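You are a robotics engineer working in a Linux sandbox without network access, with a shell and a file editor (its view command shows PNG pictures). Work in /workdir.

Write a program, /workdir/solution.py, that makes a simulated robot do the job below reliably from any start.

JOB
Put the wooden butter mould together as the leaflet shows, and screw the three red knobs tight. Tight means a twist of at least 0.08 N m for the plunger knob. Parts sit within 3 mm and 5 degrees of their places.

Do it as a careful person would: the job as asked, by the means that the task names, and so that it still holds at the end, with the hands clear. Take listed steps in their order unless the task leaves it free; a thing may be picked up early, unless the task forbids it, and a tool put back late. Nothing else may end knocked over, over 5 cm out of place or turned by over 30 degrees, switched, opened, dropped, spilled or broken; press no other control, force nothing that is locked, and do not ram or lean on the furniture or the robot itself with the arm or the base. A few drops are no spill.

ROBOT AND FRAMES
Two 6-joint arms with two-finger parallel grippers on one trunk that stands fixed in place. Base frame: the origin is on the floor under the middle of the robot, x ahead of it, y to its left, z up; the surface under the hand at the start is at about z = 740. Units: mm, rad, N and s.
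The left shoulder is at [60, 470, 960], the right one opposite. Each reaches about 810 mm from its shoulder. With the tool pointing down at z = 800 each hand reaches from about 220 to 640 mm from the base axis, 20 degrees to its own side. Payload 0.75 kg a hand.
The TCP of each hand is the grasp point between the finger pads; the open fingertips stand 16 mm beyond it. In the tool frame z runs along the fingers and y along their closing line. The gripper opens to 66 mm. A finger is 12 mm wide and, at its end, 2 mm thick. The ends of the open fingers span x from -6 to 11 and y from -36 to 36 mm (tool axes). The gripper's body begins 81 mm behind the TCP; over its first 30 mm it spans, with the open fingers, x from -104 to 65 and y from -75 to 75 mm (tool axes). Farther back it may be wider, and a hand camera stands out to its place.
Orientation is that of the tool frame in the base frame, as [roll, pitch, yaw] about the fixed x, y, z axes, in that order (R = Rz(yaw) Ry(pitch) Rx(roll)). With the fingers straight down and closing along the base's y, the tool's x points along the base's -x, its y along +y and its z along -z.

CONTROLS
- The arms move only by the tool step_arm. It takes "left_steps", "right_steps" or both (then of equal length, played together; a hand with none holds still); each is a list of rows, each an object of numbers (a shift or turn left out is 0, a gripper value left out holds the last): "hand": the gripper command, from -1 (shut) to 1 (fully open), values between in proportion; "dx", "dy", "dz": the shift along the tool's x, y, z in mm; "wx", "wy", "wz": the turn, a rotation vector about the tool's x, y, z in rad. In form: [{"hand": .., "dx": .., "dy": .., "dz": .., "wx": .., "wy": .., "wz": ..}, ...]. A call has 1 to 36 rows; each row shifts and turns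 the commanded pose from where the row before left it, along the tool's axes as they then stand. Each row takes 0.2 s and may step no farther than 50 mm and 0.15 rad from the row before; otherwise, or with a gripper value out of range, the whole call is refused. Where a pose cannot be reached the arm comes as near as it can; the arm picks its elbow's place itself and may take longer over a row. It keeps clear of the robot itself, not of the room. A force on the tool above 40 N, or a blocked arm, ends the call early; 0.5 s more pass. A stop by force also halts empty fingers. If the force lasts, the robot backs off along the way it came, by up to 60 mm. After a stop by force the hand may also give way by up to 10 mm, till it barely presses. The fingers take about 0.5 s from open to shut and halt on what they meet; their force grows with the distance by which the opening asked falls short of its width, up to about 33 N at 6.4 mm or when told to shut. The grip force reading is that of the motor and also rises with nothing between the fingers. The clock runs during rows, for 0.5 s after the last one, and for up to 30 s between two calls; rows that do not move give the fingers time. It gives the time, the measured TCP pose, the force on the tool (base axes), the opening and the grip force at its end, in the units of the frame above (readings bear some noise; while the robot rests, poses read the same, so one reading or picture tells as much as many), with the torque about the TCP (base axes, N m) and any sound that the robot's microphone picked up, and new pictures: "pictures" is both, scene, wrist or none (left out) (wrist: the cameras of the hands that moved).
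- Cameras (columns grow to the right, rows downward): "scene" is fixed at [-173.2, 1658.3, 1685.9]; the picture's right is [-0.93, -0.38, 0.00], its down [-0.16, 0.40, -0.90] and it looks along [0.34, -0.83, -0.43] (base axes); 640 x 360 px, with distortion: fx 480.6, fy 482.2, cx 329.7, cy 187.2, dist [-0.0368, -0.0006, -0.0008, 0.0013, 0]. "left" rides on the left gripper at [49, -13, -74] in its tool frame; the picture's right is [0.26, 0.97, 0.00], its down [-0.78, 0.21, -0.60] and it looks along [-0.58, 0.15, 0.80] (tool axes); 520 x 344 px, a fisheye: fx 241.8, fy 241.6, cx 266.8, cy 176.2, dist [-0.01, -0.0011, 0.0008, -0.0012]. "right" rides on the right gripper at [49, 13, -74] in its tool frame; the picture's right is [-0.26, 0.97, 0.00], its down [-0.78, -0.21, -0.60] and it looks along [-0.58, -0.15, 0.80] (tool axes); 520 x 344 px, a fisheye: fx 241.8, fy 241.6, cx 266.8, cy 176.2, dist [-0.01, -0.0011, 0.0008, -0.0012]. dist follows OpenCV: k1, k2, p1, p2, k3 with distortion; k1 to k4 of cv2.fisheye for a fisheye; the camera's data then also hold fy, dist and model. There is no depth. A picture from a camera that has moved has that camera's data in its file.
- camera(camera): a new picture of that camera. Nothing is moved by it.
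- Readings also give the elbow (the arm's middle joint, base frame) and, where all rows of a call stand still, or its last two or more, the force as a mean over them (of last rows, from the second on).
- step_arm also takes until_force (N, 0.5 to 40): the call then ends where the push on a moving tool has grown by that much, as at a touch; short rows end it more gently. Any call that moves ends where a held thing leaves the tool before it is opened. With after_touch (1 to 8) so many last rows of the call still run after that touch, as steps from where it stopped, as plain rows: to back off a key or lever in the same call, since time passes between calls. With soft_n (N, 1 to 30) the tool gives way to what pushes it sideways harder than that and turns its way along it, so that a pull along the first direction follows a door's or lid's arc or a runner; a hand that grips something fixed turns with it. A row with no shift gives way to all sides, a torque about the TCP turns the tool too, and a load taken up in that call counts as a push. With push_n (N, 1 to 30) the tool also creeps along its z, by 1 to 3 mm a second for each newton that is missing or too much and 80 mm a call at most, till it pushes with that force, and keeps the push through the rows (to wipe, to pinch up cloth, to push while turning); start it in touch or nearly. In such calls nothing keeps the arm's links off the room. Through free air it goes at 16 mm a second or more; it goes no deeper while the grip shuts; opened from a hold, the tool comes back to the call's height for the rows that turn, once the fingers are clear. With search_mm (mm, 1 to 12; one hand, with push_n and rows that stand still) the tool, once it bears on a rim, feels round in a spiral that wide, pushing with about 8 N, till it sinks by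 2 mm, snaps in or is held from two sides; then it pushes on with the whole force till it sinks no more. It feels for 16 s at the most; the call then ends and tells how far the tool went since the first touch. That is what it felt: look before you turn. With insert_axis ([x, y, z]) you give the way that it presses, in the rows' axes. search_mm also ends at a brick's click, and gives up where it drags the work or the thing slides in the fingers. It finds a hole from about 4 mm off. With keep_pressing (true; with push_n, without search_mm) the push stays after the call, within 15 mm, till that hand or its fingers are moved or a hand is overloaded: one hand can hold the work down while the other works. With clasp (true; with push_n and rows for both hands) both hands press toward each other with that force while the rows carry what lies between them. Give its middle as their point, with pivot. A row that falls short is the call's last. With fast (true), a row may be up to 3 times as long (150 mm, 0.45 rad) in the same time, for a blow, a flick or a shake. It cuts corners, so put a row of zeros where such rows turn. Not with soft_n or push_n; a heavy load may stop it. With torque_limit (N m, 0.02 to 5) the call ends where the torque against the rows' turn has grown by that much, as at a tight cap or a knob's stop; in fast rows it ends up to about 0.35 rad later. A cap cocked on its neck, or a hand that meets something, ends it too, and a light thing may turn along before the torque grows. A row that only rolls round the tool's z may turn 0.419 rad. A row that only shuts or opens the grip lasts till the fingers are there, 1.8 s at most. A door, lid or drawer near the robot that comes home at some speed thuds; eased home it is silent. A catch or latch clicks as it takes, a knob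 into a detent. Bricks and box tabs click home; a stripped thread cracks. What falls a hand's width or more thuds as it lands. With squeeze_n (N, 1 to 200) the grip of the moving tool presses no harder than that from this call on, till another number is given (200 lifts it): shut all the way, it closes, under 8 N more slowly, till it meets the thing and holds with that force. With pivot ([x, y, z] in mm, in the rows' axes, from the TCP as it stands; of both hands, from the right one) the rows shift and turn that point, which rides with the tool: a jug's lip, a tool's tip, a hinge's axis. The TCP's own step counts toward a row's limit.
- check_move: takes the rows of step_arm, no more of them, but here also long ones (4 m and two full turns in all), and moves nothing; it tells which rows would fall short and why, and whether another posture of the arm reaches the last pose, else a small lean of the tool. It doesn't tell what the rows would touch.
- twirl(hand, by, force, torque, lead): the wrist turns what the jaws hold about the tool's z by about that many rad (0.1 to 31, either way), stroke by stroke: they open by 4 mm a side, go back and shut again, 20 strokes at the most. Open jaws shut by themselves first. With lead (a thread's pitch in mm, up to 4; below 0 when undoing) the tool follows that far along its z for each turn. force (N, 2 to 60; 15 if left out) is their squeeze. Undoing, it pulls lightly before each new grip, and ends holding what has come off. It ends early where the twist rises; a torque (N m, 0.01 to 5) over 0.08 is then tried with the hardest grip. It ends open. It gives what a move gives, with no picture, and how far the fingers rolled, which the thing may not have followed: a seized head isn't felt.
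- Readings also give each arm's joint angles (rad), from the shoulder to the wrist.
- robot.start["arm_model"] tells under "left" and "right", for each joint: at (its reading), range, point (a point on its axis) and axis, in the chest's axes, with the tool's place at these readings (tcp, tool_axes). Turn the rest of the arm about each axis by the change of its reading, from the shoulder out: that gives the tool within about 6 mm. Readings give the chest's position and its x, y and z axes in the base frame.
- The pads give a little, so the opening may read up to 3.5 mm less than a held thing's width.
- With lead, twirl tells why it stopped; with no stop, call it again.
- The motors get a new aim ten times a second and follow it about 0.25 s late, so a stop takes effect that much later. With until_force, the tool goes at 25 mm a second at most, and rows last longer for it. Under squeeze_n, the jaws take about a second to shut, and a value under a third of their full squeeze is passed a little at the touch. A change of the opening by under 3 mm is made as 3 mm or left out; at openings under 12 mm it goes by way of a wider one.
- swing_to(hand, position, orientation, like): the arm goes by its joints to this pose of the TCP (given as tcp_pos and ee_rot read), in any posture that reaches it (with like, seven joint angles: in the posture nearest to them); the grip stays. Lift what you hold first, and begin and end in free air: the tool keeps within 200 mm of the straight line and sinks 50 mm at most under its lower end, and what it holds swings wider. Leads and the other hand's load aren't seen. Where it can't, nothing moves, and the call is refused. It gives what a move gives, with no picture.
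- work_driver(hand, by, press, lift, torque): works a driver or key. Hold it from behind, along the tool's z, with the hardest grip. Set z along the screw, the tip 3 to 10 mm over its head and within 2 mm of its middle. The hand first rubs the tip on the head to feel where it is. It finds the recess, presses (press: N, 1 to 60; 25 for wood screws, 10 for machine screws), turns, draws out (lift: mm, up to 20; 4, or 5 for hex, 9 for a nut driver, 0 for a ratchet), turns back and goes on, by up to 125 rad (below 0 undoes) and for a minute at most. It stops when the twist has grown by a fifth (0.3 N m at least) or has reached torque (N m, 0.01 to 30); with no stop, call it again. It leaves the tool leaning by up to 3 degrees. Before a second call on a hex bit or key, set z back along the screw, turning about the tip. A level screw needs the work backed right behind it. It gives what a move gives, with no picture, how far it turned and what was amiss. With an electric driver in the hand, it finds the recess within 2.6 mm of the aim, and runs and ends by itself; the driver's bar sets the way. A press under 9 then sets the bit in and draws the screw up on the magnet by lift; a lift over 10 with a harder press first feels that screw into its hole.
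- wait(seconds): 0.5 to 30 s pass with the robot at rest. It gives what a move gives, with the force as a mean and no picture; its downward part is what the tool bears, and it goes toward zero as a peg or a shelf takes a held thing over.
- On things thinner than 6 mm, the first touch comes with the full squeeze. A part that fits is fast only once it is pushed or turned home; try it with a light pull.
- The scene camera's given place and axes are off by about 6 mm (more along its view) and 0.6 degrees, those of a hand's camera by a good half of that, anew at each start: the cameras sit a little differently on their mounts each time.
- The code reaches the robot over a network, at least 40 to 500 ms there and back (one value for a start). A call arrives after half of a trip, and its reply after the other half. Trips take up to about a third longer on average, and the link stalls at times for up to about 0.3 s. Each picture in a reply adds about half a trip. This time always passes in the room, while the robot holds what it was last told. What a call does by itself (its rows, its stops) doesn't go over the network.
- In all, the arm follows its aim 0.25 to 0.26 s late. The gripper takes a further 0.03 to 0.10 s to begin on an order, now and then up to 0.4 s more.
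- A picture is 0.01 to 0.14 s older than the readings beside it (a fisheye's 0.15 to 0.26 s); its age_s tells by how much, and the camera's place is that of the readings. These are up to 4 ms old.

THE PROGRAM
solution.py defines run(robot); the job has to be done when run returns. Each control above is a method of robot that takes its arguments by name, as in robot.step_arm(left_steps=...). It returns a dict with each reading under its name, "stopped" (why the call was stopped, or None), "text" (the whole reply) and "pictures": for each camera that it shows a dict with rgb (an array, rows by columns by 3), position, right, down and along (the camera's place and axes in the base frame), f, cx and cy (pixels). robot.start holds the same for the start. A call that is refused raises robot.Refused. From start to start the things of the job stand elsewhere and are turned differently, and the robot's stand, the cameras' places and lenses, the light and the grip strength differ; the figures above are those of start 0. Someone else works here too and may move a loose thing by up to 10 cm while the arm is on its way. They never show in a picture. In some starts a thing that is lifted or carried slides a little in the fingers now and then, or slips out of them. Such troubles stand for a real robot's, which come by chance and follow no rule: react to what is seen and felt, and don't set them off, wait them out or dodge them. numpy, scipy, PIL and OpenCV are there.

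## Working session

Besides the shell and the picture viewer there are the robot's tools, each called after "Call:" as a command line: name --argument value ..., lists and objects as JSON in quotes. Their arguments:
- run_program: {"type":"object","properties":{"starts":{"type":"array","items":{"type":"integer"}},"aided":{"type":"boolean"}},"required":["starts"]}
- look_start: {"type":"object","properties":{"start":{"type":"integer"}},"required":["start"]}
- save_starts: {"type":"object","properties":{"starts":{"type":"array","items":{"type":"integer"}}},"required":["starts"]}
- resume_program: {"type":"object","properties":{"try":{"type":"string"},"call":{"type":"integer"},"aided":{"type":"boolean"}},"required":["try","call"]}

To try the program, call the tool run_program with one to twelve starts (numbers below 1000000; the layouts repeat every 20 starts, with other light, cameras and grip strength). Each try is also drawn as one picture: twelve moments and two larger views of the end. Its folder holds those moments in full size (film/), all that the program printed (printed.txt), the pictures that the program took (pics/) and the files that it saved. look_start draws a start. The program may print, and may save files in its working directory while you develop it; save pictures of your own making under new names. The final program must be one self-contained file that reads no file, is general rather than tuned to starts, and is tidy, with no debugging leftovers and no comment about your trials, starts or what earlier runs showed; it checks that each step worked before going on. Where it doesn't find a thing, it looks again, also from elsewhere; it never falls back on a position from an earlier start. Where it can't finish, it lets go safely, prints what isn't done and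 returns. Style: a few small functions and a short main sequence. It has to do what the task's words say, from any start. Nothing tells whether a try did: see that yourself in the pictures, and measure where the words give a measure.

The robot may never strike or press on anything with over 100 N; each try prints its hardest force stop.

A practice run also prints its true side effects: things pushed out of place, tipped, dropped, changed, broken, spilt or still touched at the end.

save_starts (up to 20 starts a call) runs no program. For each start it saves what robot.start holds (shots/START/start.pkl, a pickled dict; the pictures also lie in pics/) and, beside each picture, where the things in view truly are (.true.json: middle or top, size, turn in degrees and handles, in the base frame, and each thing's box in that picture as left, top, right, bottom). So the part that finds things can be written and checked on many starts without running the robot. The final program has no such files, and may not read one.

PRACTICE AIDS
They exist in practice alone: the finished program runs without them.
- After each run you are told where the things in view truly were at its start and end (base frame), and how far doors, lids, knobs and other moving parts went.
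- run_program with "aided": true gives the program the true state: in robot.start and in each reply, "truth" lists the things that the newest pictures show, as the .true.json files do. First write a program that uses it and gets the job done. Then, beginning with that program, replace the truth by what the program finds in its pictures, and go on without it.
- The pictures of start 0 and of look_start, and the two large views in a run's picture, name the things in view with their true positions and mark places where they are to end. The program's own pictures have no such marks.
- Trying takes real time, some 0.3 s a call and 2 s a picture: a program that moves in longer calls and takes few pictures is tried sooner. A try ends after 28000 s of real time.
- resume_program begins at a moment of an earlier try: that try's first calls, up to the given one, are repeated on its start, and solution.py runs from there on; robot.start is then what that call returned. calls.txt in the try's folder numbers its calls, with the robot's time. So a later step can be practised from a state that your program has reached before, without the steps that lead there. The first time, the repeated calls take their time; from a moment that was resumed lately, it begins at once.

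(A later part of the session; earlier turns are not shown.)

View /workdir/dev/m.png

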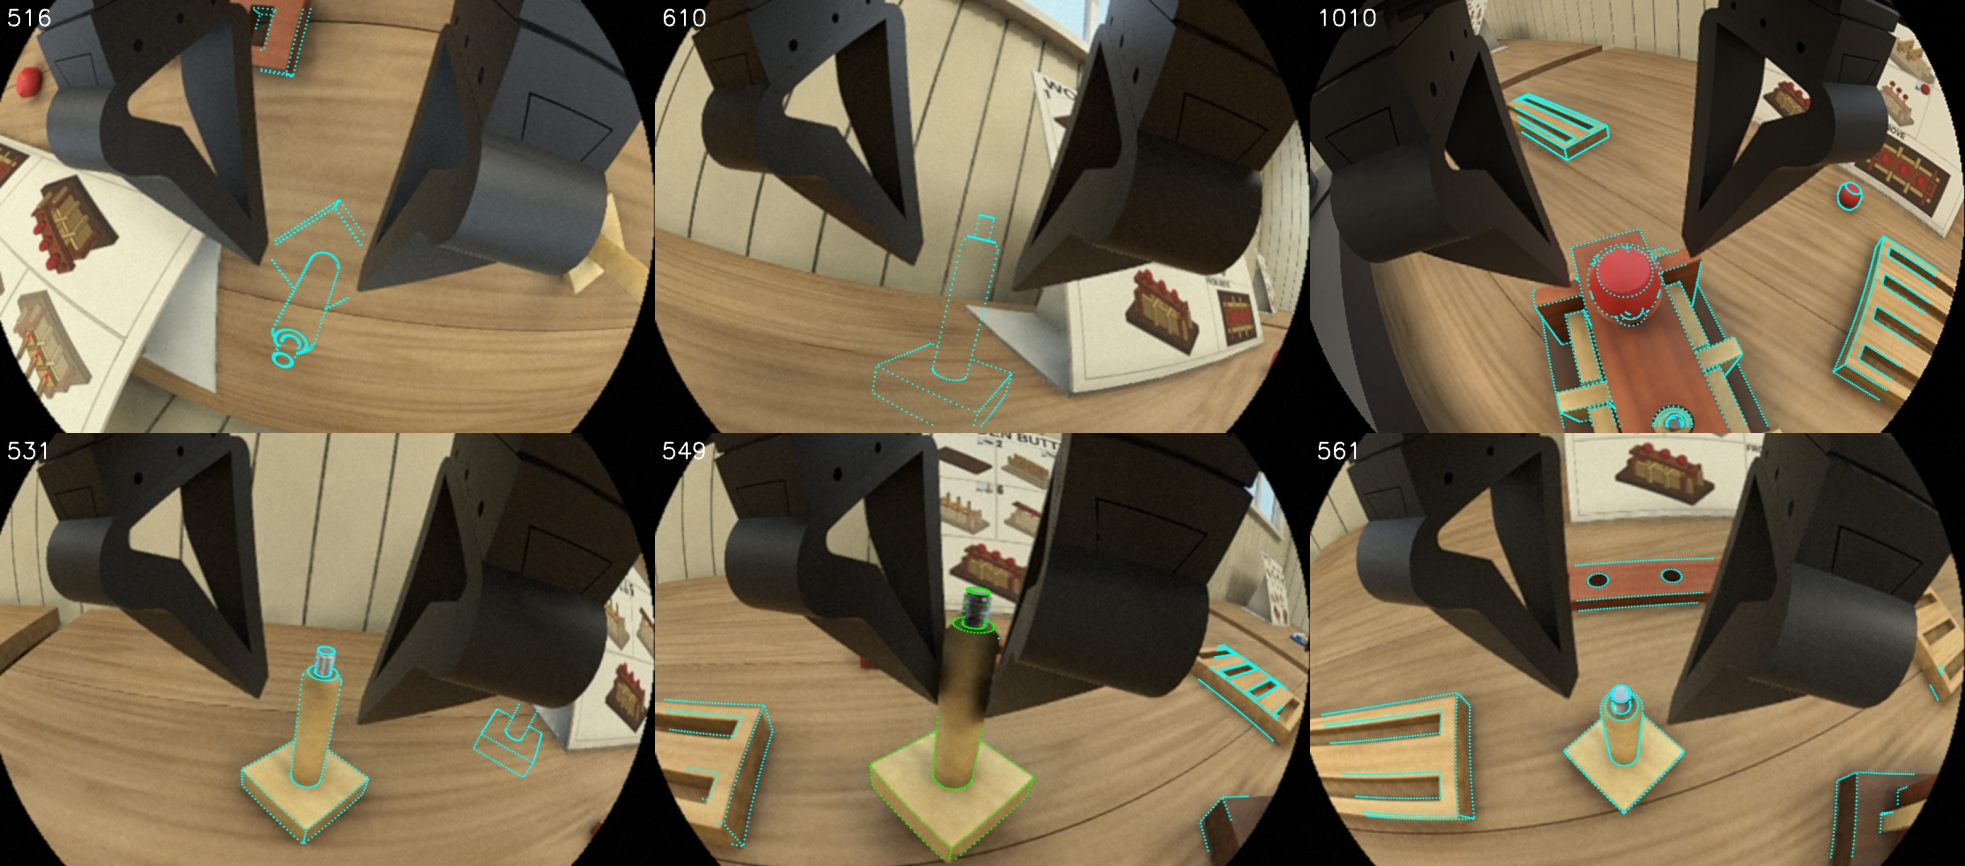

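```bash
cd /workdir; wc -l src/*.py; cat src/p1_geometry.py src/p2_shapes.py src/p3_arm.py
```

```text
   91 src/p1_geometry.py
  158 src/p2_shapes.py
  206 src/p3_arm.py
  183 src/p4_vision.py
  320 src/p5_scene.py
  118 src/p6_plan.py
  236 src/p7_act.py
  255 src/p8_job.py
 1567 total
"""Put the wooden butter mould together and screw its three knobs tight.

The hand cameras find the parts by colour and measure them by fitting their edges. One Kalman
filter holds the parts' poses and the errors of both arms. The base is drawn to where both hands
reach it; then each part is looked at, taken, measured in the fingers, eased home and checked.
"""
from collections import namedtuple
from contextlib import suppress
from copy import deepcopy
from functools import cache, cached_property, partial
from itertools import product

import cv2
import numpy as np
from numpy.linalg import inv, norm
from scipy.ndimage import grey_erosion
from scipy.optimize import lsq_linear
from scipy.spatial import cKDTree
from scipy.spatial.transform import Rotation

TABLE = 740.0
X, Y, Z = np.eye(3)
RANDOM = np.random.default_rng(0)


class Mishap(Exception):
    """A move or a check went wrong; the step can be tried again."""


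class Unfinished(Exception):
    """The job cannot be brought to its end."""


# ---------------------------------------------------------------------------------------------
# Poses are 4 x 4 matrices; a step is a shift and a rotation vector. Most helpers take stacks.

def unit(vectors):
    return vectors / np.maximum(norm(vectors, axis=-1, keepdims=True), 1e-12)


def turn(axis, angle=1.0):
    vectors = np.multiply.outer(angle, axis)
    return Rotation.from_rotvec(vectors.reshape(-1, 3)).as_matrix().reshape(*vectors.shape, 3)


def pose(place=(0, 0, 0), rotation=np.eye(3)):
    result = np.zeros(np.broadcast_shapes(np.shape(place)[:-1], np.shape(rotation)[:-2]) + (4, 4))
    result[..., :3, :3], result[..., :3, 3], result[..., 3, 3] = rotation, place, 1
    return result


def at(x=0.0, y=0.0, z=0.0, yaw=0.0):
    return pose(np.stack(np.broadcast_arrays(x, y, z), -1), turn(Z, yaw))


def apply(frame, points):
    return points @ np.swapaxes(frame[..., :3, :3], -1, -2) + frame[..., None, :3, 3]


def moved(frame, step):
    """The frame shifted, and turned about its own origin, in the outer axes."""
    return pose(frame[..., :3, 3] + step[..., :3], turn(step[..., 3:]) @ frame[..., :3, :3])


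def gap(start, end):
    """The step that moves start to end."""
    rotation = Rotation.from_matrix(end[..., :3, :3] @ np.swapaxes(start[..., :3, :3], -1, -2))
    return np.concatenate([end[..., :3, 3] - start[..., :3, 3], rotation.as_rotvec()], -1)


def lever(centre, frame):
    """The matrix that makes a frame's own step of a step about centre."""
    result = np.eye(6)
    result[:3, 3:] = np.cross(np.eye(3), frame[:3, 3] - centre).T
    return result


def tilt(tool):
    """How far a tool leans from pointing straight down."""
    return np.arccos(np.clip(-tool[..., 2, 2], -1, 1))


def flat(shift, yaw):
    """The spread of a step on a level surface."""
    return np.array([shift, shift, 0, 0, 0, yaw])


def grid(*axes):
    return np.stack(np.meshgrid(*axes, indexing="ij"), -1).reshape(-1, len(axes)).astype(float)


# ---------------------------------------------------------------------------------------------
# The things, upright, with the origin in the middle of the underside. An edge is sampled as
# rows of (point, run to the next point, normal of one face, normal of the other face).

Shape = namedtuple("Shape", "colour edges boxes pinches symmetry rests", defaults=((), 2, ()))
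Pinch = namedtuple("Pinch", "point axis width opening lifts tool_x", defaults=(True, 3))


def edge(start, end, normal, other, spacing=2.5):
    run = np.subtract(end, start)
    count = max(1, round(norm(run) / spacing))
    return np.array([[start + run * (i + 0.5) / count, run / count, normal, other] for i in range(count)])


def prism(outline, low, high, floor=-Z):
    """The edges of an anticlockwise outline drawn up along z; a clockwise one is a hole."""
    corners = np.c_[outline, np.zeros(len(outline))]
    following = np.roll(corners, -1, 0)
    normals = np.cross(unit(following - corners), Z)
    return np.vstack([line for i, (a, b) in enumerate(zip(corners, following)) for line in (
        edge(a + high * Z, b + high * Z, normals[i], Z),
        edge(a + low * Z, b + low * Z, normals[i], floor),
        edge(a + low * Z, a + high * Z, normals[i], normals[i - 1]))])


def lathe(profile, count=40):
    """The edges of a body turned from a (radius, height) profile."""
    points = np.insert(np.array(profile, float), 1, 0, 1)
    normals = np.cross(Y, unit(np.diff(points, axis=0)))
    pitch, lines = 2 * np.pi / count, []
    for point, following, below, above in zip(points[1:], points[2:], normals, normals[1:]):
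        lines.append([[point, Y * point[0] * pitch, below, above]])
        if above[0] > 0.1:
            lines.append(edge(point, following, turn(Z, pitch / 2) @ above, turn(Z, -pitch / 2) @ above))
    return np.vstack([np.vstack(lines) @ turn(Z, pitch * i) for i in range(count)])


def oblong(half_x, half_y, x=0, y=0):
    return np.array([(-1, -1), (1, -1), (1, 1), (-1, 1)]) * (half_x, half_y) + (x, y)


def box(half_x, half_y, low, high, x=0, y=0):
    return [(x - half_x, y - half_y, low), (x + half_x, y + half_y, high)]


def pillar(radius, low, high):
    return [box(radius * np.cos(a), radius * np.sin(a), low, high) for a in (0.35, 0.785, 1.22)]


def slots(places, z, depth):
    """The outline of chamfered slots cut into a plate from the level z."""
    way = np.sign(depth)
    cut = [(-8.35, 0), (-6.55, 1.8), (-6.55, abs(depth)), (6.55, abs(depth)), (6.55, 1.8), (8.35, 0)]
    return [(x + way * across, z + way * into) for x in places for across, into in cut]


def plate(colour, outline, boxes, grip_height, tabs):
    """A plate is taken by its faces, or edgewise by one of its tabs, given by height and width."""
    pinches = [Pinch(grip_height * Z, Y, 12, 23)] + [Pinch(z * Z, X, width, width + 7) for z, width in tabs]
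    return Shape(colour, prism(outline, -6, 6) @ turn(X, -np.pi / 2), boxes, pinches, 2, (np.pi / 2,))


def side_shape():
    outline = [(-115, 0), (115, 0), (115, 56), *slots((93, 31, -31, -93), 56, -28.6), (-115, 56)]
    teeth = [box(24.2, 6, 0, 56, x) for x in (-62, 0, 62)] + [box(7.6, 6, 0, 56, x) for x in (-107.4, 107.4)]
    return plate("pale", outline, [box(115, 6, 0, 28), *teeth], 40, [(49, 48.4)])


def crosspiece_shape(colour, height, tenon=()):
    outline = [(-53, 0), *slots((-31, 31), 0, 22.5), (53, 0), (53, height), *tenon, (-53, height)]
    legs = [box(24.2, 6, 0, 30), box(7.6, 6, 0, 30, -45.4), box(7.6, 6, 0, 30, 45.4)]
    top = max(z for _, z in outline)
    tabs = [(9, 48.4), (74, 21.6)] if tenon else [(9, 48.4)]
    return plate(colour, outline, [box(53, 6, 22.5, height), box(10.8, 6, 30, top), *legs], 0.7 * top, tabs)


def yoke_shape():
    ring = turn(Z, np.arange(24) * np.pi / 12)[:, :2, 0] * 8.6
    holes = [ring + (x, 0) for x in (-62, 0, 62)] + [oblong(6.75, 11.75, x) for x in (-93, 93)]
    edges = np.vstack([prism(oblong(115, 22), 0, 11.8)] + [prism(hole[::-1], 0, 11.8) for hole in holes])
    boxes = [box(86.2, 22, 0, 11.8)] + [part for s in (1, -1) for part in (
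        box(7.6, 22, 0, 11.8, 107.4 * s), box(115, 5.1, 0, 11.8, 0, 16.9 * s))]
    webs = [Pinch((x, y, 12), X, 15.2, 22, False) for x in (-107.4, 107.4) for y in (-6, -3, 0, 3, 6)]
    return Shape("russet", edges, boxes, [Pinch(6 * Z, Y, 44, 60), *webs])


def plunger_shape():
    stem = lathe([(0, 15), (8, 15), (8, 76), (6, 79), (3.25, 79), (3.25, 89), (0, 89)])
    pinches = [Pinch(58 * Z, turn(Z, i * np.pi / 12) @ X, 16, 34) for i in range(12)]
    return Shape("pale", np.vstack([prism(oblong(24, 24), 0, 15), stem]),
                 [box(24, 24, 0, 15), *pillar(8, 0, 76), box(2.3, 2.3, 0, 89)], pinches, 4, (1.57, 1.84))


def knob_shape():
    edges = lathe([(0, 0), (12.2, 0), (16, 7.8), (16, 19.3), (11.3, 26), (0, 26)])
    pinches = [Pinch(11.5 * Z, turn(Z, i * np.pi / 12) @ X, 29.5, 43, tool_x=0) for i in range(12)]
    return Shape("red", edges, [*pillar(15.7, 7.7, 19.2), box(7.8, 7.8, 0, 26)], pinches, 12, (np.pi / 2, np.pi))


def base_shape():
    grooves = [prism(oblong(116.5, 7, 0, y)[::-1], 16, 23, Z) for y in (-31, 31)]
    rim = [part for s in (1, -1) for part in (box(140, 13.5, 0, 23, 0, 51.5 * s), box(11.7, 65, 0, 23, 128.3 * s))]
    ridge = [Pinch((x, 0, 24.5), Y, 48, 58, False) for x in (0, -35, 35, -70, 70)]
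    return Shape("dark", np.vstack([prism(oblong(140, 65), 0, 23), *grooves]),
                 [box(140, 65, 0, 16), box(140, 24, 0, 23), *rim], ridge)


def rack_shape(half_x, half_y, rows):
    grooves = [prism(oblong(half_x - 11.5, 8.2, 0, y)[::-1], 8, 20, Z) for y in rows]
    return Shape("any", np.vstack([prism(oblong(half_x, half_y), 0, 20), *grooves]), [box(half_x, half_y, 0, 20)])


RACKS = {"long rack": {-21: "side", 21: "side"},
         "short rack": {-66: "divider", -22: "divider", 22: "end", 66: "end"}}
TENON = [(10.8, 63), (10.8, 79), (8.8, 81), (-8.8, 81), (-10.8, 79), (-10.8, 63)]
SHAPES = {
    "base": base_shape(),
    "side": side_shape(),
    "divider": crosspiece_shape("pale", 49),
    "end": crosspiece_shape("russet", 63, TENON),
    "plunger": plunger_shape(),
    "yoke": yoke_shape(),
    "knob": knob_shape(),
    "long rack": rack_shape(130, 40, RACKS["long rack"]),
    "short rack": rack_shape(67, 85, RACKS["short rack"]),
    "leaflet": Shape(None, None, [box(100 - 8 * i, 212, 0, 24 * (i + 1)) for i in range(12)]),
    "trunk": Shape(None, None, [box(170, 700, 0, 100)]),
}

# Sections through a finger in the tool frame: z, x and y of both inner corners, outer y; y counts from the pad.
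FINGER = np.array([(15, -1.5, 0, 9, 0, 2), (-20, -13.7, 3.5, 16, 3.5, 17.5), (-40, -21, 5.5, 20, 5.5, 22),
                   (-52, -25, 6.5, 30.5, 8.2, 23), (-60, -22, 6.5, 31, 8.3, 23), (-80, -12, 6.5, 19, 8.5, 23)])
PALM = np.vstack([grid(np.linspace(-104, 65, 14), np.linspace(-75, 75, 13), [-81]),
                  grid([-104, -20, 65], np.linspace(-75, 75, 7), [-111, -140]),
                  grid([35, 65], np.linspace(-35, 35, 6), [-68])])


def finger_points(opening, side, levels):
    """The corners of one finger's sections at these levels of the tool's z."""
    sections = np.array([np.interp(levels, FINGER[::-1, 0], column[::-1]) for column in FINGER.T]).T
    return (sections[:, [[1, 2, 0], [3, 4, 0], [1, 5, 0], [3, 5, 0]]].reshape(-1, 3) + opening / 2 * Y) * (1, side, 1)


@cache
def hand_points(opening):
    levels = np.r_[15:-10:-2.5, -10:-80:-8]
    return np.vstack([finger_points(opening, 1, levels), finger_points(opening, -1, levels), PALM])


def fingers_shape(opening):
    """The lines of the fingers that stand out in their own camera's picture."""
    lines = np.vstack([edge((-24.5, 6.4, -50), (-1.1, -0.1, 14.9), -Y, -Z, 1.5),
                       edge((-1.1, -0.1, 14.9), (8.8, -0.1, 14.9), -Y, Z, 0.7),
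                       edge((8.8, 2.0, 14.9), (15.8, 17.1, -20), X, Y, 1.0)])
    lines[:, 0, 1] += opening / 2
    return Shape("black", np.vstack([lines, lines * (1, -1, 1)]), [])


# ---------------------------------------------------------------------------------------------
# The arms

UPPER_ARM, ELBOW_SET = np.hypot(300, 59.55), np.arctan2(59.55, 300)
FOREARM, HAND, STRETCH = 300.0, 199.85, 597.0
STICKY = np.array([False, True, True, False, False, False])


def forward(joints):
    """The tool's pose, from the shoulder."""
    upper = turn(Z, joints[0]) @ turn(Y, joints[1])
    fore = upper @ turn(Y, joints[2])
    tool = fore @ turn(Z, joints[3]) @ turn(Y, joints[4]) @ turn(Z, joints[5])
    return pose((upper @ turn(Y, ELBOW_SET) * UPPER_ARM + fore * FOREARM + tool * HAND) @ Z, tool)


def inverse(tool):
    """The joint angles for tool poses given from the shoulder."""
    x, y, z = (tool[..., :3, 3] - tool[..., :3, 2] * HAND).T
    cosine = (x * x + y * y + z * z - UPPER_ARM ** 2 - FOREARM ** 2) / (2 * UPPER_ARM * FOREARM)
    bend, swing = np.arccos(np.clip(cosine, -1, 1)), np.arctan2(y, x)
    pitch = np.arctan2(np.hypot(x, y), z) - np.arctan2(FOREARM * np.sin(bend), UPPER_ARM + FOREARM * np.cos(bend))
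    wrist = turn(Y, -pitch - bend) @ turn(Z, -swing) @ tool[..., :3, :3]
    return np.stack([swing, pitch - ELBOW_SET, bend + ELBOW_SET, np.arctan2(wrist[..., 1, 2], wrist[..., 0, 2]),
                     np.arccos(np.clip(wrist[..., 2, 2], -1, 1)), np.arctan2(wrist[..., 2, 1], -wrist[..., 2, 0])], -1)


def lead_for(joints, heading):
    """What the joints have to be told beyond their goal to overcome weight and friction."""
    load = (np.sin(joints[1] + ELBOW_SET) + np.sin(joints[1] + joints[2])) / 2
    return (heading * (2, 10 + 12 * load, 7, 2, 3, 2) - (0, 25 * load, 4, 0, 0, 0)) / 1000


def tool_at(x, y, z, yaw=0.0, lean_x=0.0, lean_y=0.0):
    """A tool pointing down, turned by yaw and then leant about a level axis."""
    return pose((x, y, z), turn((lean_x, lean_y, 0)) @ turn(Z, yaw) @ turn(Y, np.pi))


class Arm:
    """One arm with its gripper and camera. Its poses are true ones, not the motors' readings."""

    # The errors: of the shoulder's pose, of each joint, of the camera's mount, and passing play.
    SPREAD = np.r_[3, 3, 6, [0.008] * 3, [0.025] * 6, [3.5] * 3, [0.005] * 3, [0.4] * 3, [0.0025] * 3]

    def __init__(self, robot, name, side):
        self.robot, self.name, self.side = robot, name, side
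        self.shoulder = at(60, 470 * side, 960)
        self.errors = np.zeros(len(self.SPREAD))
        self.note(robot.start)
        self.lose_aim()
        picture = robot.start["pictures"][name]
        axes = Rotation.from_matrix(np.transpose([picture[key] for key in ("right", "down", "along")]))
        self.mount = inv(self.reading) @ pose(picture["position"], axes.as_matrix())

    def note(self, reply):
        self.joints = np.delete(reply[self.name + "_joint angles"], 2) * (-self.side, 1, 1, -self.side, 1, -self.side)
        self.reading = self.shoulder @ forward(self.joints)
        self.opening, self.bearing = reply[self.name + "_opening"], reply[self.name + "_ft_force"][2]
        return reply

    def correct(self, step):
        self.errors = self.errors + step

    def tool_for(self, joints, errors):
        return moved(moved(self.shoulder, errors[:6]) @ forward(joints + errors[6:12]), errors[18:])

    def camera_for(self, joints, errors):
        return self.tool_for(joints, errors) @ moved(self.mount, errors[12:18])

    def joints_for(self, tool):
        shoulder = moved(self.shoulder, self.errors[:6])
        return inverse(inv(shoulder) @ moved(tool, -self.errors[18:])) - self.errors[6:12]

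    @property
    def tool(self):
        return self.tool_for(self.joints, self.errors)

    def wrist(self, tool):
        return tool[..., :3, 3] - tool[..., :3, 2] * HAND - self.shoulder[:3, 3] - self.errors[:3]

    def line_to(self, place):
        """The direction from the shoulder to a place."""
        x, y = place[:2, 3] - self.shoulder[:2, 3]
        return np.arctan2(y, x)

    def leeway(self, tools):
        """How far the poses keep off the joints' limits and a straight elbow or wrist: 0 is barely, 1 is amply."""
        _, shoulder, elbow, twist, bend, roll = self.joints_for(tools).T
        return np.min([(STRETCH + 0.1 - norm(self.wrist(tools), axis=-1)) / 6, (1.74 - shoulder) / 0.02, (2.67 - elbow) / 0.02,
                       (1.9 - abs(twist)) / 0.2, (bend - 0.12) / 0.18, (2.1 - bend) / 0.1, (2.98 - abs(roll)) / 0.25], 0)

    def stance(self, tool):
        """The arguments of tool_at for this pose, with the yaw that the wrist's roll allows."""
        lean = unit(np.cross(-Z, tool[:3, 2])) * tilt(tool)
        ahead, wrist = -turn(-lean) @ tool[:3, 0], self.wrist(tool)
        yaw = np.unwrap([np.arctan2(wrist[1], wrist[0]), np.arctan2(ahead[1], ahead[0])])[1]
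        return np.r_[tool[:3, 3], yaw, lean[:2]]

    def drawn_in(self, tool):
        """The pose, brought toward the shoulder as far as the arm's length asks."""
        x, y, z = self.wrist(tool)
        excess = max(0, 1 - np.sqrt(STRETCH ** 2 - z * z) / np.hypot(x, y))
        return at(-x * excess, -y * excess) @ tool

    def path(self, corners, stride=32):
        """Poses one row apart, from the first corner through the others."""
        stances, poses = [self.stance(corner) for corner in corners], []
        for start, end in zip(stances, stances[1:]):
            change = end - start
            count = int(max(norm(change[:3]) / stride, (abs(change[3]) + norm(change[4:])) / 0.11)) + 1
            poses += [self.drawn_in(tool_at(*(start + change * (i + 1) / count))) for i in range(count)]
        return np.array(poses)

    def call(self, control, **arguments):
        try:
            return self.note(getattr(self.robot, control)(**arguments))
        except self.robot.Refused as refusal:
            self.lose_aim()
            raise Mishap(f"the {self.name} arm refused a move") from refusal

    def lose_aim(self):
        self.aim, self.aim_known, self.heading = self.reading, False, np.zeros(6)

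    def send(self, rows, **options):
        for first in range(0, len(rows), 36):
            reply = self.call("step_arm", **{self.name + "_steps": rows[first:first + 36]}, **options)
            if reason := reply["stopped"] or "out of reach" in reply["text"] and "out of reach":
                self.lose_aim()
                if "torque grew" not in reason:
                    raise Mishap(f"the {self.name} arm stopped ({reason})")
        return reply

    def drive(self, aims):
        """Give the joints these aims, one after the other."""
        rows = []
        for joints in aims:
            step = gap(self.aim, self.shoulder @ forward(joints))
            count = int(max(norm(step[:3]) / 48, norm(step[3:]) / 0.145)) + 1
            for _ in range(count):
                own = (step / count).reshape(2, 3) @ self.aim[:3, :3]
                rows.append(dict(zip(("dx", "dy", "dz", "wx", "wy", "wz"), own.ravel().tolist())))
                self.aim = moved(self.aim, step / count)
        self.send(rows)

    def follow(self, poses):
        """Go through the poses, taking up the shoulder's friction wherever it has to turn back."""
        postures, aims = [self.joints, *self.joints_for(poses)], []
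        for last, joints in zip(postures, postures[1:]):
            before, self.heading = self.heading, np.where(abs(joints - last) > 0.002, np.sign(joints - last), self.heading)
            if self.heading[1] != before[1]:
                aims.append(last + lead_for(last, self.heading))
            aims.append(joints + lead_for(joints, self.heading))
        self.drive(aims)

    def creep(self, tip, step, way):
        """Move a frame on the tool by a short step. Shoulder and elbow only turn as they would along the way."""
        heading = np.sign(self.joints_for(at(*way) @ self.tool) - self.joints)
        kept = inverse(inv(self.shoulder) @ self.aim) - self.joints
        lead = np.where(STICKY & (heading != self.heading), lead_for(self.joints, heading), kept)
        nudged = np.array([self.tool_for(self.joints + nudge, self.errors) for nudge in 1e-6 * np.eye(6)])
        weights = np.diag([1, 1, 1, 60, 60, 60.0])
        weights[:3, :3] -= 0.6 * np.outer(way, way)
        bounds = [np.where(STICKY & (heading == -sign), 0, sign) for sign in (-1, 1)]
        change = lsq_linear(weights @ gap(self.tool @ tip, nudged @ tip).T / 1e-6, weights @ step, bounds, "bvls").x
        self.heading = heading
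        self.drive([self.joints + lead + change])

    def rise(self, height):
        self.follow(self.path([self.tool, at(z=height) @ self.tool], 14))

    def relax(self):
        """Stop pressing on whatever the tool touches."""
        self.heading = np.zeros(6)
        self.drive([self.joints + lead_for(self.joints, self.heading)])

    def renew_aim(self):
        """In free air, give the motors a known aim where a stop has left it uncertain."""
        if not self.aim_known:
            self.aim = self.shoulder @ forward(self.joints + lead_for(self.joints, self.heading))
            angles = Rotation.from_matrix(self.aim[:3, :3]).as_euler("xyz")
            self.call("swing_to", hand=self.name, position=self.aim[:3, 3].tolist(), orientation=angles.tolist())
            self.aim_known = True

    def open_to(self, opening):
        self.send([{"hand": opening / 33 - 1}, {"dz": 0.0}])

    def shut_on(self, width, squeeze=200):
        """Shut the fingers. Tells whether they met a thing of this width."""
        self.send([{"hand": -1.0}, {"dz": 0.0}], squeeze_n=squeeze)
        return -4.5 < self.opening - width < 2.5

    def roll(self, angle, **options):
        """Roll the wrist to this angle. Tells whether a rising twist stopped it."""
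        change = angle - self.joints[5]
        count = int(abs(change) / 0.3) + 1
        self.aim = self.aim @ at(yaw=change)
        return bool(self.send([{"wz": float(change / count)}] * count, **options)["stopped"])

    def twist(self):
        """The torque about the vertical, as a mean of several readings."""
        return np.mean([self.send([{"dz": 0.0}])[self.name + "_ft_torque"][2] for _ in range(6)])

    def picture(self):
        return self.send([{"dz": 0.0}], pictures="wrist")["pictures"][self.name]
```

```bash
cd /workdir; cat src/p6_plan.py src/p7_act.py
```

```text
# ---------------------------------------------------------------------------------------------
# Planning

Move = namedtuple("Move", "arm thing grip pinch goal")
HOVER = 42.0
SMALL = ("knob", "plunger")


def clearance(points, things):
    """The least distance from the points to the things."""
    points, least = points.reshape(-1, 3), 100.0
    for thing in things:
        local = apply(inv(thing.pose), points)
        local = local[(abs(local) < thing.extent + least).all(1), None]
        least = np.maximum(thing.boxes[:, 0] - local, local - thing.boxes[:, 1]).max(2).min(initial=least)
    return least


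def room(half, places, other):
    """The gap on the table between a thing with these half sizes, at each of the places, and another thing."""
    corners = apply(other.pose, grid(*np.transpose([other.extent * (-1, -1, 0), other.extent])))
    hull = corners[cv2.convexHull(np.float32(corners[:, :2]), returnPoints=False).ravel()]
    outline = np.vstack([np.linspace(a, b, int(norm(b - a) / 20) + 2) for a, b in zip(hull, np.roll(hull, 1, 0))])
    back, least = inv(places)[..., :2, :], np.inf
    for x, y, _ in outline:
        beyond = abs(back[..., 0] * x + back[..., 1] * y + back[..., 3]) - half[:2]
        least = np.minimum(least, np.maximum(beyond[..., 0], beyond[..., 1]))
    return least


def span(arm, places):
    """The level distance from the arm's shoulder."""
    return norm(places[..., :2, 3] - arm.shoulder[:2, 3], axis=-1)


def grasps(thing, lifts):
    """All tool poses that would pinch the thing where it lies, with their pinches."""
    for pinch, sign in product(thing.shape.pinches, (1, -1)):
        across = sign * thing.pose[:3, :3] @ pinch.axis
        along = unit(np.cross(Z, across))
        if pinch.lifts == lifts and abs(across[2]) < 0.85:
            frame = pose(apply(thing.pose, pinch.point)[0], np.c_[along, across, np.cross(along, across)])
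            tools = frame @ pose(rotation=turn(Y, np.arange(-12, 13) * np.pi / 36)) @ at(-pinch.tool_x, 0, -8)
            tips = np.vstack([finger_points(pinch.opening, side, [15]) for side in (1, -1)])
            for tool in at(z=np.maximum(0, TABLE + 2.5 - apply(tools, tips)[..., 2].min(1))) @ tools:
                yield tool, pinch


def grasp_cost(scene, arm, thing, tool, pinch):
    """How awkward it is for a hand to get to a pinch; infinite if it cannot."""
    way = np.array([tool, tool @ at(z=-HOVER), at(z=25) @ tool])
    leeway = arm.leeway(way)
    if tilt(tool) > 1.06 or min(leeway - (0.25, 0, 0)) < 0 or apply(tool, PALM)[:, 2].min() < TABLE + 8:
        return np.inf
    points = apply(way[:2], hand_points(pinch.opening))
    if clearance(points, [thing]) < 1 or (space := clearance(points, scene.obstacles(thing))) < 3:
        return np.inf
    return (2 / space + max(0, 1 - min(leeway)) + tilt(tool) + 0.04 * abs(arm.joints_for(tool)[5])
            + 0.003 * abs(pinch.point[0]) + 0.02 * pinch.width)


def best_move(scene, thing, holds, goals, costs, lean=1.06, above=20):
    """The cheapest way to put a thing at one of the goals with one of the holds (arm, grip, pinch, cost), or None."""
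    table = np.full((len(holds), len(goals)), np.inf)
    for row, (arm, grip, _, effort) in zip(table, holds):
        level = tilt(goals @ grip) < lean
        if len(tools := goals[level] @ grip):
            effort = effort + tilt(tools) + 0.06 * abs(arm.joints_for(tools)[:, 5])
            row[level] = np.where(arm.leeway(tools) > 1, costs[level] + effort, np.inf)
    for index in np.argsort(table, axis=None)[:min(300, np.isfinite(table).sum())]:
        (arm, grip, pinch, _), goal = holds[index // len(goals)], goals[index % len(goals)]
        if (arm.leeway(at(z=above) @ goal @ grip) > 0.5
                and clearance(apply(goal @ grip, hand_points(pinch.opening)), scene.obstacles(thing)) > 2.5):
            return Move(arm, thing, grip, pinch, goal)
    return None


def plan(scene, thing, goals, costs, lifts=True, **limits):
    """A move that takes a thing to one of the goals, or None."""
    if thing.hand:
        return best_move(scene, thing, [(thing.hand, inv(thing.local), thing.pinch, 0)], goals, costs, **limits)
    holds = [(arm, inv(thing.pose) @ tool, pinch, cost) for tool, pinch in grasps(thing, lifts) for arm in scene.arms
             if (cost := grasp_cost(scene, arm, thing, tool, pinch)) < np.inf]
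    return best_move(scene, thing, holds, goals, costs, **limits)


def free_spots(scene, thing, arms, avoid=()):
    """Free places for an upright thing, and their costs, which are low within easy reach of one of the arms."""
    x, y, yaw = grid(range(260, 640, 30), range(-480, 560, 30), np.arange(12) * np.pi / 6).T
    places = at(x, y, TABLE, yaw)
    remote = np.min([abs(span(arm, places) - 440) - 100 for arm in arms], 0).clip(0)
    space = np.min([room(thing.extent, places, other) for other in scene.obstacles(thing) + list(avoid)], 0)
    costs = norm(places[:, :2, 3] - thing.pose[:2, 3], axis=1) / 500 + (50 - space).clip(0) / 50 + remote / 30
    free = (space > 22) & (remote < 150)
    return places[free], costs[free]


def slide_route(scene, thing, awkwardness):
    """The poses through which to slide a thing to a less awkward place, round whatever cannot be put aside."""
    shifts, yaws = np.arange(-24, 25) * 12, np.arange(-12, 13) * 0.08
    places = moved(thing.pose, grid(shifts, shifts, [0], [0], [0], yaws)).reshape(len(shifts), len(shifts), -1, 4, 4)
    toll = np.ones(places.shape[:3])
    for other in scene.obstacles(thing):
        if not other.support:
            squeeze = np.clip(1 - room(thing.extent, places, other) / 20, 0, 1)
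            toll += 1.5 * squeeze if other.name in SMALL else 2000 * squeeze ** 5
    cost = awkwardness(places) + 4 * toll + 12 * abs(yaws)
    steps = norm(grid(*[(-1, 0, 1)] * 3), axis=1).reshape(3, 3, 3) / 2
    for _ in range(60):
        cost = np.minimum(cost, grey_erosion(cost, structure=-steps, mode="nearest") + toll / 2)
    cost, route = np.pad(cost, 1, constant_values=np.inf), [np.array(toll.shape) // 2]
    while True:
        around = cost[tuple(slice(i, i + 3) for i in route[-1])] + steps
        if around.min() + toll[tuple(route[-1])] / 2 > around[1, 1, 1] + 1e-6:
            return places[tuple(np.transpose(route))]
        route.append(route[-1] + np.unravel_index(around.argmin(), around.shape) - 1)


# ---------------------------------------------------------------------------------------------
# Moving and looking

# The left hand's stops on its tour of the table, as arguments of tool_at; the right hand mirrors them.
TOUR = [(290, 60, 980, 0, 0, 0), (450, 60, 930, -0.2, -0.15, -0.15), (300, 170, 940, 1.0, 0, 0),
        (330, 330, 950, -1.6, -0.2, 0), (550, 250, 930, -2.1, 0, 0), (560, 400, 940, -0.1, 0, -0.2),
        (520, 560, 980, -1.2, 0.2, 0), (290, 440, 970, -0.1, 0, 0.15)]
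PARK = (380, 520, 1020, 0, 0, 0)


def own_side(arm, stance):
    return tool_at(*np.multiply(stance, (1, arm.side, 1, arm.side, arm.side, 1)))


def outline(scene, arm):
    """Points of a hand and its load, in the tool frame."""
    load = [apply(thing.local, some(thing.shape.edges, 150)[:, 0]) for thing in scene.things if thing.hand is arm]
    return np.vstack([hand_points(arm.opening), *load])


def has_room(scene, arm, tools):
    return arm.leeway(tools).min() > 0 and clearance(apply(tools, outline(scene, arm)), scene.obstacles()) > 10


def crossing(scene, arm, goal):
    """The lowest way from above the hand to above the goal that clears all that may stand on the table."""
    def lifted(tool):
        return at(z=max(0, level - apply(tool, outline(scene, arm))[:, 2].min())) @ tool

    upright = [arm.drawn_in(tool_at(*arm.stance(tool)[:4])) for tool in (arm.tool, goal)]
    for level, between in product(TABLE + np.arange(100, 260, 20), ([], upright)):
        corners = [lifted(tool) for tool in (arm.tool, *between, goal)]
        if has_room(scene, arm, way := arm.path(corners)):
            return corners[0][2, 3] - arm.tool[2, 3], way
    raise Mishap(f"the {arm.name} hand has no free way")


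def travel(scene, arm, goal):
    """Up, across and down to the goal, once the other hand is out of the way."""
    for other in scene.arms:
        if other is not arm and other is scene.working:
            travel(scene, other, own_side(other, PARK))
    scene.working = arm
    height, way = crossing(scene, arm, goal)
    if height > 1:
        arm.rise(height)
    arm.renew_aim()
    arm.follow(way)
    if way[-1][2, 3] > goal[2, 3] + 1:
        arm.follow(arm.path([way[-1], goal], 20))


def tour(scene):
    views = []
    for arm in scene.arms:
        for stance in TOUR:
            travel(scene, arm, own_side(arm, stance))
            views.append(View(arm, arm.picture()))
    return views


def look(scene, arm):
    """Take a picture, and note which things have plainly left their places."""
    view = View(arm, arm.picture()).sort_colours(scene.table_colour[arm])
    scene.open_view(view)
    for thing in scene.things:
        if not thing.hand and norm(thing.pose[:3, 3] - view.camera[:3, 3]) < 420:
            samples = colour_samples(view, thing, scene.things)
            thing.lost |= len(samples) > max(40, len(thing.shape.edges) / 8) and samples.mean() < 0.2
    return view


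def viewpoint(scene, place, bearing):
    """An arm and a tool pose that show the place between the open fingers, from this bearing off the arm's line."""
    for distance, lean, arm in product((230, 300, 380), (0, 0.3, 0.6), sorted(scene.arms, key=lambda arm: span(arm, place))):
        tool = (at(*place[:2, 3], TABLE + 25, arm.line_to(place)) @ tool_at(0, 0, 0, bearing, lean_y=-lean)
                @ at(*-apply(arm.mount, distance * unit(np.array([0, -0.2, 1])))[0]))
        if tool[2, 3] > TABLE + 120 and arm.leeway(tool) > 1 and clearance(apply(tool, hand_points(66)), scene.obstacles()) > 20:
            return arm, tool
    return None


def look_around(scene, place):
    views = []
    for arm, tool in filter(None, [viewpoint(scene, place, bearing + RANDOM.uniform(-0.15, 0.15)) for bearing in (-1.8, 0, 1.8)]):
        arm.open_to(66)
        travel(scene, arm, tool)
        views.append(look(scene, arm))
    return views


def locate(scene, thing):
    """Find a thing again, around its last place or else on the whole table."""
    place, views = thing.pose, []
    for attempt in range(4):
        views += look_around(scene, place)
        if identify(scene, views, thing):
            return
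        if attempt % 2 == 0:
            views = [view.sort_colours(scene.table_colour[view.arm]) for view in tour(scene)]
        place = guesses(scene, views, scene.group(thing), anyhow=False)[0][0]
    raise Unfinished(f"the {thing.name} cannot be found")


def find_lost(scene):
    for thing in scene.things:
        if thing.lost:
            locate(scene, thing)


def check_standing(scene, view, thing, spreads=(2, 7)):
    """Measure a thing anew, along with all that stands with it. Tells whether the thing was seen."""
    group = scene.group(thing.support or thing)
    for spread in spreads:
        scene.loosen(group, flat(spread, spread / max(60, group[0].extent[0])))
        for part in group[1:]:
            scene.pin(part, max(1, spread / 3))
        answers = {part: scene.measure(view, part) for part in group}
        if answers[thing]:
            return True
    return False


def check_held(scene, view, thing):
    """Measure how a thing sits in the fingers, where it may have slid or turned. Tells whether it was seen."""
    for spread in ([0.3, 0.1, 1.2, 0.003, 0.4 / thing.extent[0], 0.005], [6, 1.2, 6, 0.03, 0.16, 0.05]):
        scene.loosen([thing], np.array(spread), 8 * Z)
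        if scene.measure(view, thing):
            return True
    return False


# ---------------------------------------------------------------------------------------------
# Handling

def ease(arm, tip, goal, way, size, entry, press=6.5, slack=1.2):
    """Ease a frame on the tool along a way to its goal, or until it bears on something. Gives how far short it is.

    Close to the entry, so far short of the goal, it only goes on while a thing of this size is within slack of the line.
    """
    for count in range(80):
        step = gap(arm.tool @ tip, goal)
        short = step[:3] @ way
        if short < 0.7 or arm.bearing > press and count:
            break
        step[:3] -= short * way
        step[abs(step) < np.r_[0.2, 0.2, 0.2, np.array([1.8, 1.8, 0.8]) / (size + 45)]] = 0
        astray = norm(step * (1, 1, 1, 0, 0, size)) - slack - 0.01 * count
        if -2 < short - entry < 4:
            stride = 0.2 if astray > 0 else 2
        else:
            stride = 2 if astray > 1.2 else np.clip(abs(short - entry) / 2, 2, 7)
        step[:3] += min(stride, short) * way
        arm.creep(tip, step, way)
    return short


def take(scene, move):
    """Look at the thing from just above, then pinch it."""
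    arm, thing, grip, pinch, _ = move
    arm.open_to(pinch.opening)
    travel(scene, arm, thing.pose @ grip @ at(z=-HOVER))
    if not check_standing(scene, look(scene, arm), thing):
        thing.lost = True
        raise Mishap(f"the {thing.name} is not where it was")
    ease(arm, pose(), thing.pose @ grip, (thing.pose @ grip)[:3, 2], 20, entry=8, press=8)
    meant, found = inv(grip), inv(arm.tool) @ thing.pose
    if not arm.shut_on(pinch.width):
        thing.lost = True
        arm.open_to(pinch.opening)
        arm.rise(HOVER)
        raise Mishap(f"the fingers missed the {thing.name}")
    thing.local = moved(pose(), gap(pose(), found @ grip) * (1, 0, 1, 0, 1, 0)) @ meant
    thing.hand, thing.pinch, thing.support = arm, pinch, None
    scene.forget(scene.rows[thing], np.zeros(6))
    scene.loosen([thing], np.array([0.6, 0.4, 0.5, 0.01, 0.006, 0.02]), 8 * Z)


def release(scene, thing):
    """Open the fingers a little and lift them clear."""
    arm = thing.hand
    thing.local, thing.hand, thing.lost = thing.pose, None, True
    scene.forget(scene.rows[thing], [1, 1, 1, 0.02, 0.02, 0.02])
    arm.open_to(thing.pinch.opening)
    arm.rise(max(HOVER, TABLE + 130 - arm.tool[2, 3]))
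    arm.open_to(66)


def settle(scene, thing):
    """Take a thing to stand upright on the table."""
    x, y, _ = thing.pose[:3, 3]
    thing.local = at(x, y, TABLE, np.arctan2(thing.pose[1, 0], thing.pose[0, 0]))
    scene.forget(scene.rows[thing], flat(0.7, 0.01))


def lower(thing, goal, entry=0, press=6.5, slack=1.2):
    return ease(thing.hand, thing.local, goal, -Z, thing.extent[0], entry, press, slack)


def set_down(scene, thing, place):
    arm = thing.hand
    travel(scene, arm, at(z=20) @ place @ inv(thing.local))
    check_held(scene, look(scene, arm), thing)
    lower(thing, at(z=-2) @ place, press=5.5, slack=4)
    release(scene, thing)
    settle(scene, thing)
    thing.lost = tilt(arm.tool) < 0.3 and not check_standing(scene, look(scene, arm), thing)


def put_aside(scene, thing, arms, avoid=()):
    """Stand a thing upright on a free spot that one of the arms reaches easily. Tells whether a hand could."""
    move = plan(scene, thing, *free_spots(scene, thing, arms, avoid))
    if move:
        take(scene, move)
        set_down(scene, thing, move.goal)
    return bool(move)


def slide(scene, thing, awkwardness):
    """Draw a thing over the table to a less awkward place, or first clear its way. Tells whether anything was done."""
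    route = slide_route(scene, thing, awkwardness)
    for other in scene.named(*SMALL):
        gaps = room(thing.extent, route, other)
        if not other.support and min(gaps) < min(10, gaps[0] - 2):
            return put_aside(scene, other, scene.arms[other.name == "knob":], [Thing(thing.name, place) for place in route])
    move = len(route) > 1 and plan(scene, thing, route[1:], -0.2 * np.arange(len(route) - 1), lifts=False)
    if move:
        take(scene, move)
        route = route[:abs(route - move.goal).sum((1, 2)).argmin() + 1]
        for last, place in [*zip(route, route[1:]), route[-2:]]:
            move.arm.creep(pose(), gap(move.arm.tool, place @ inv(thing.local)), unit(gap(last @ move.grip, place @ move.grip)[:3]))
        release(scene, thing)
        settle(scene, thing)
    return bool(move)
```

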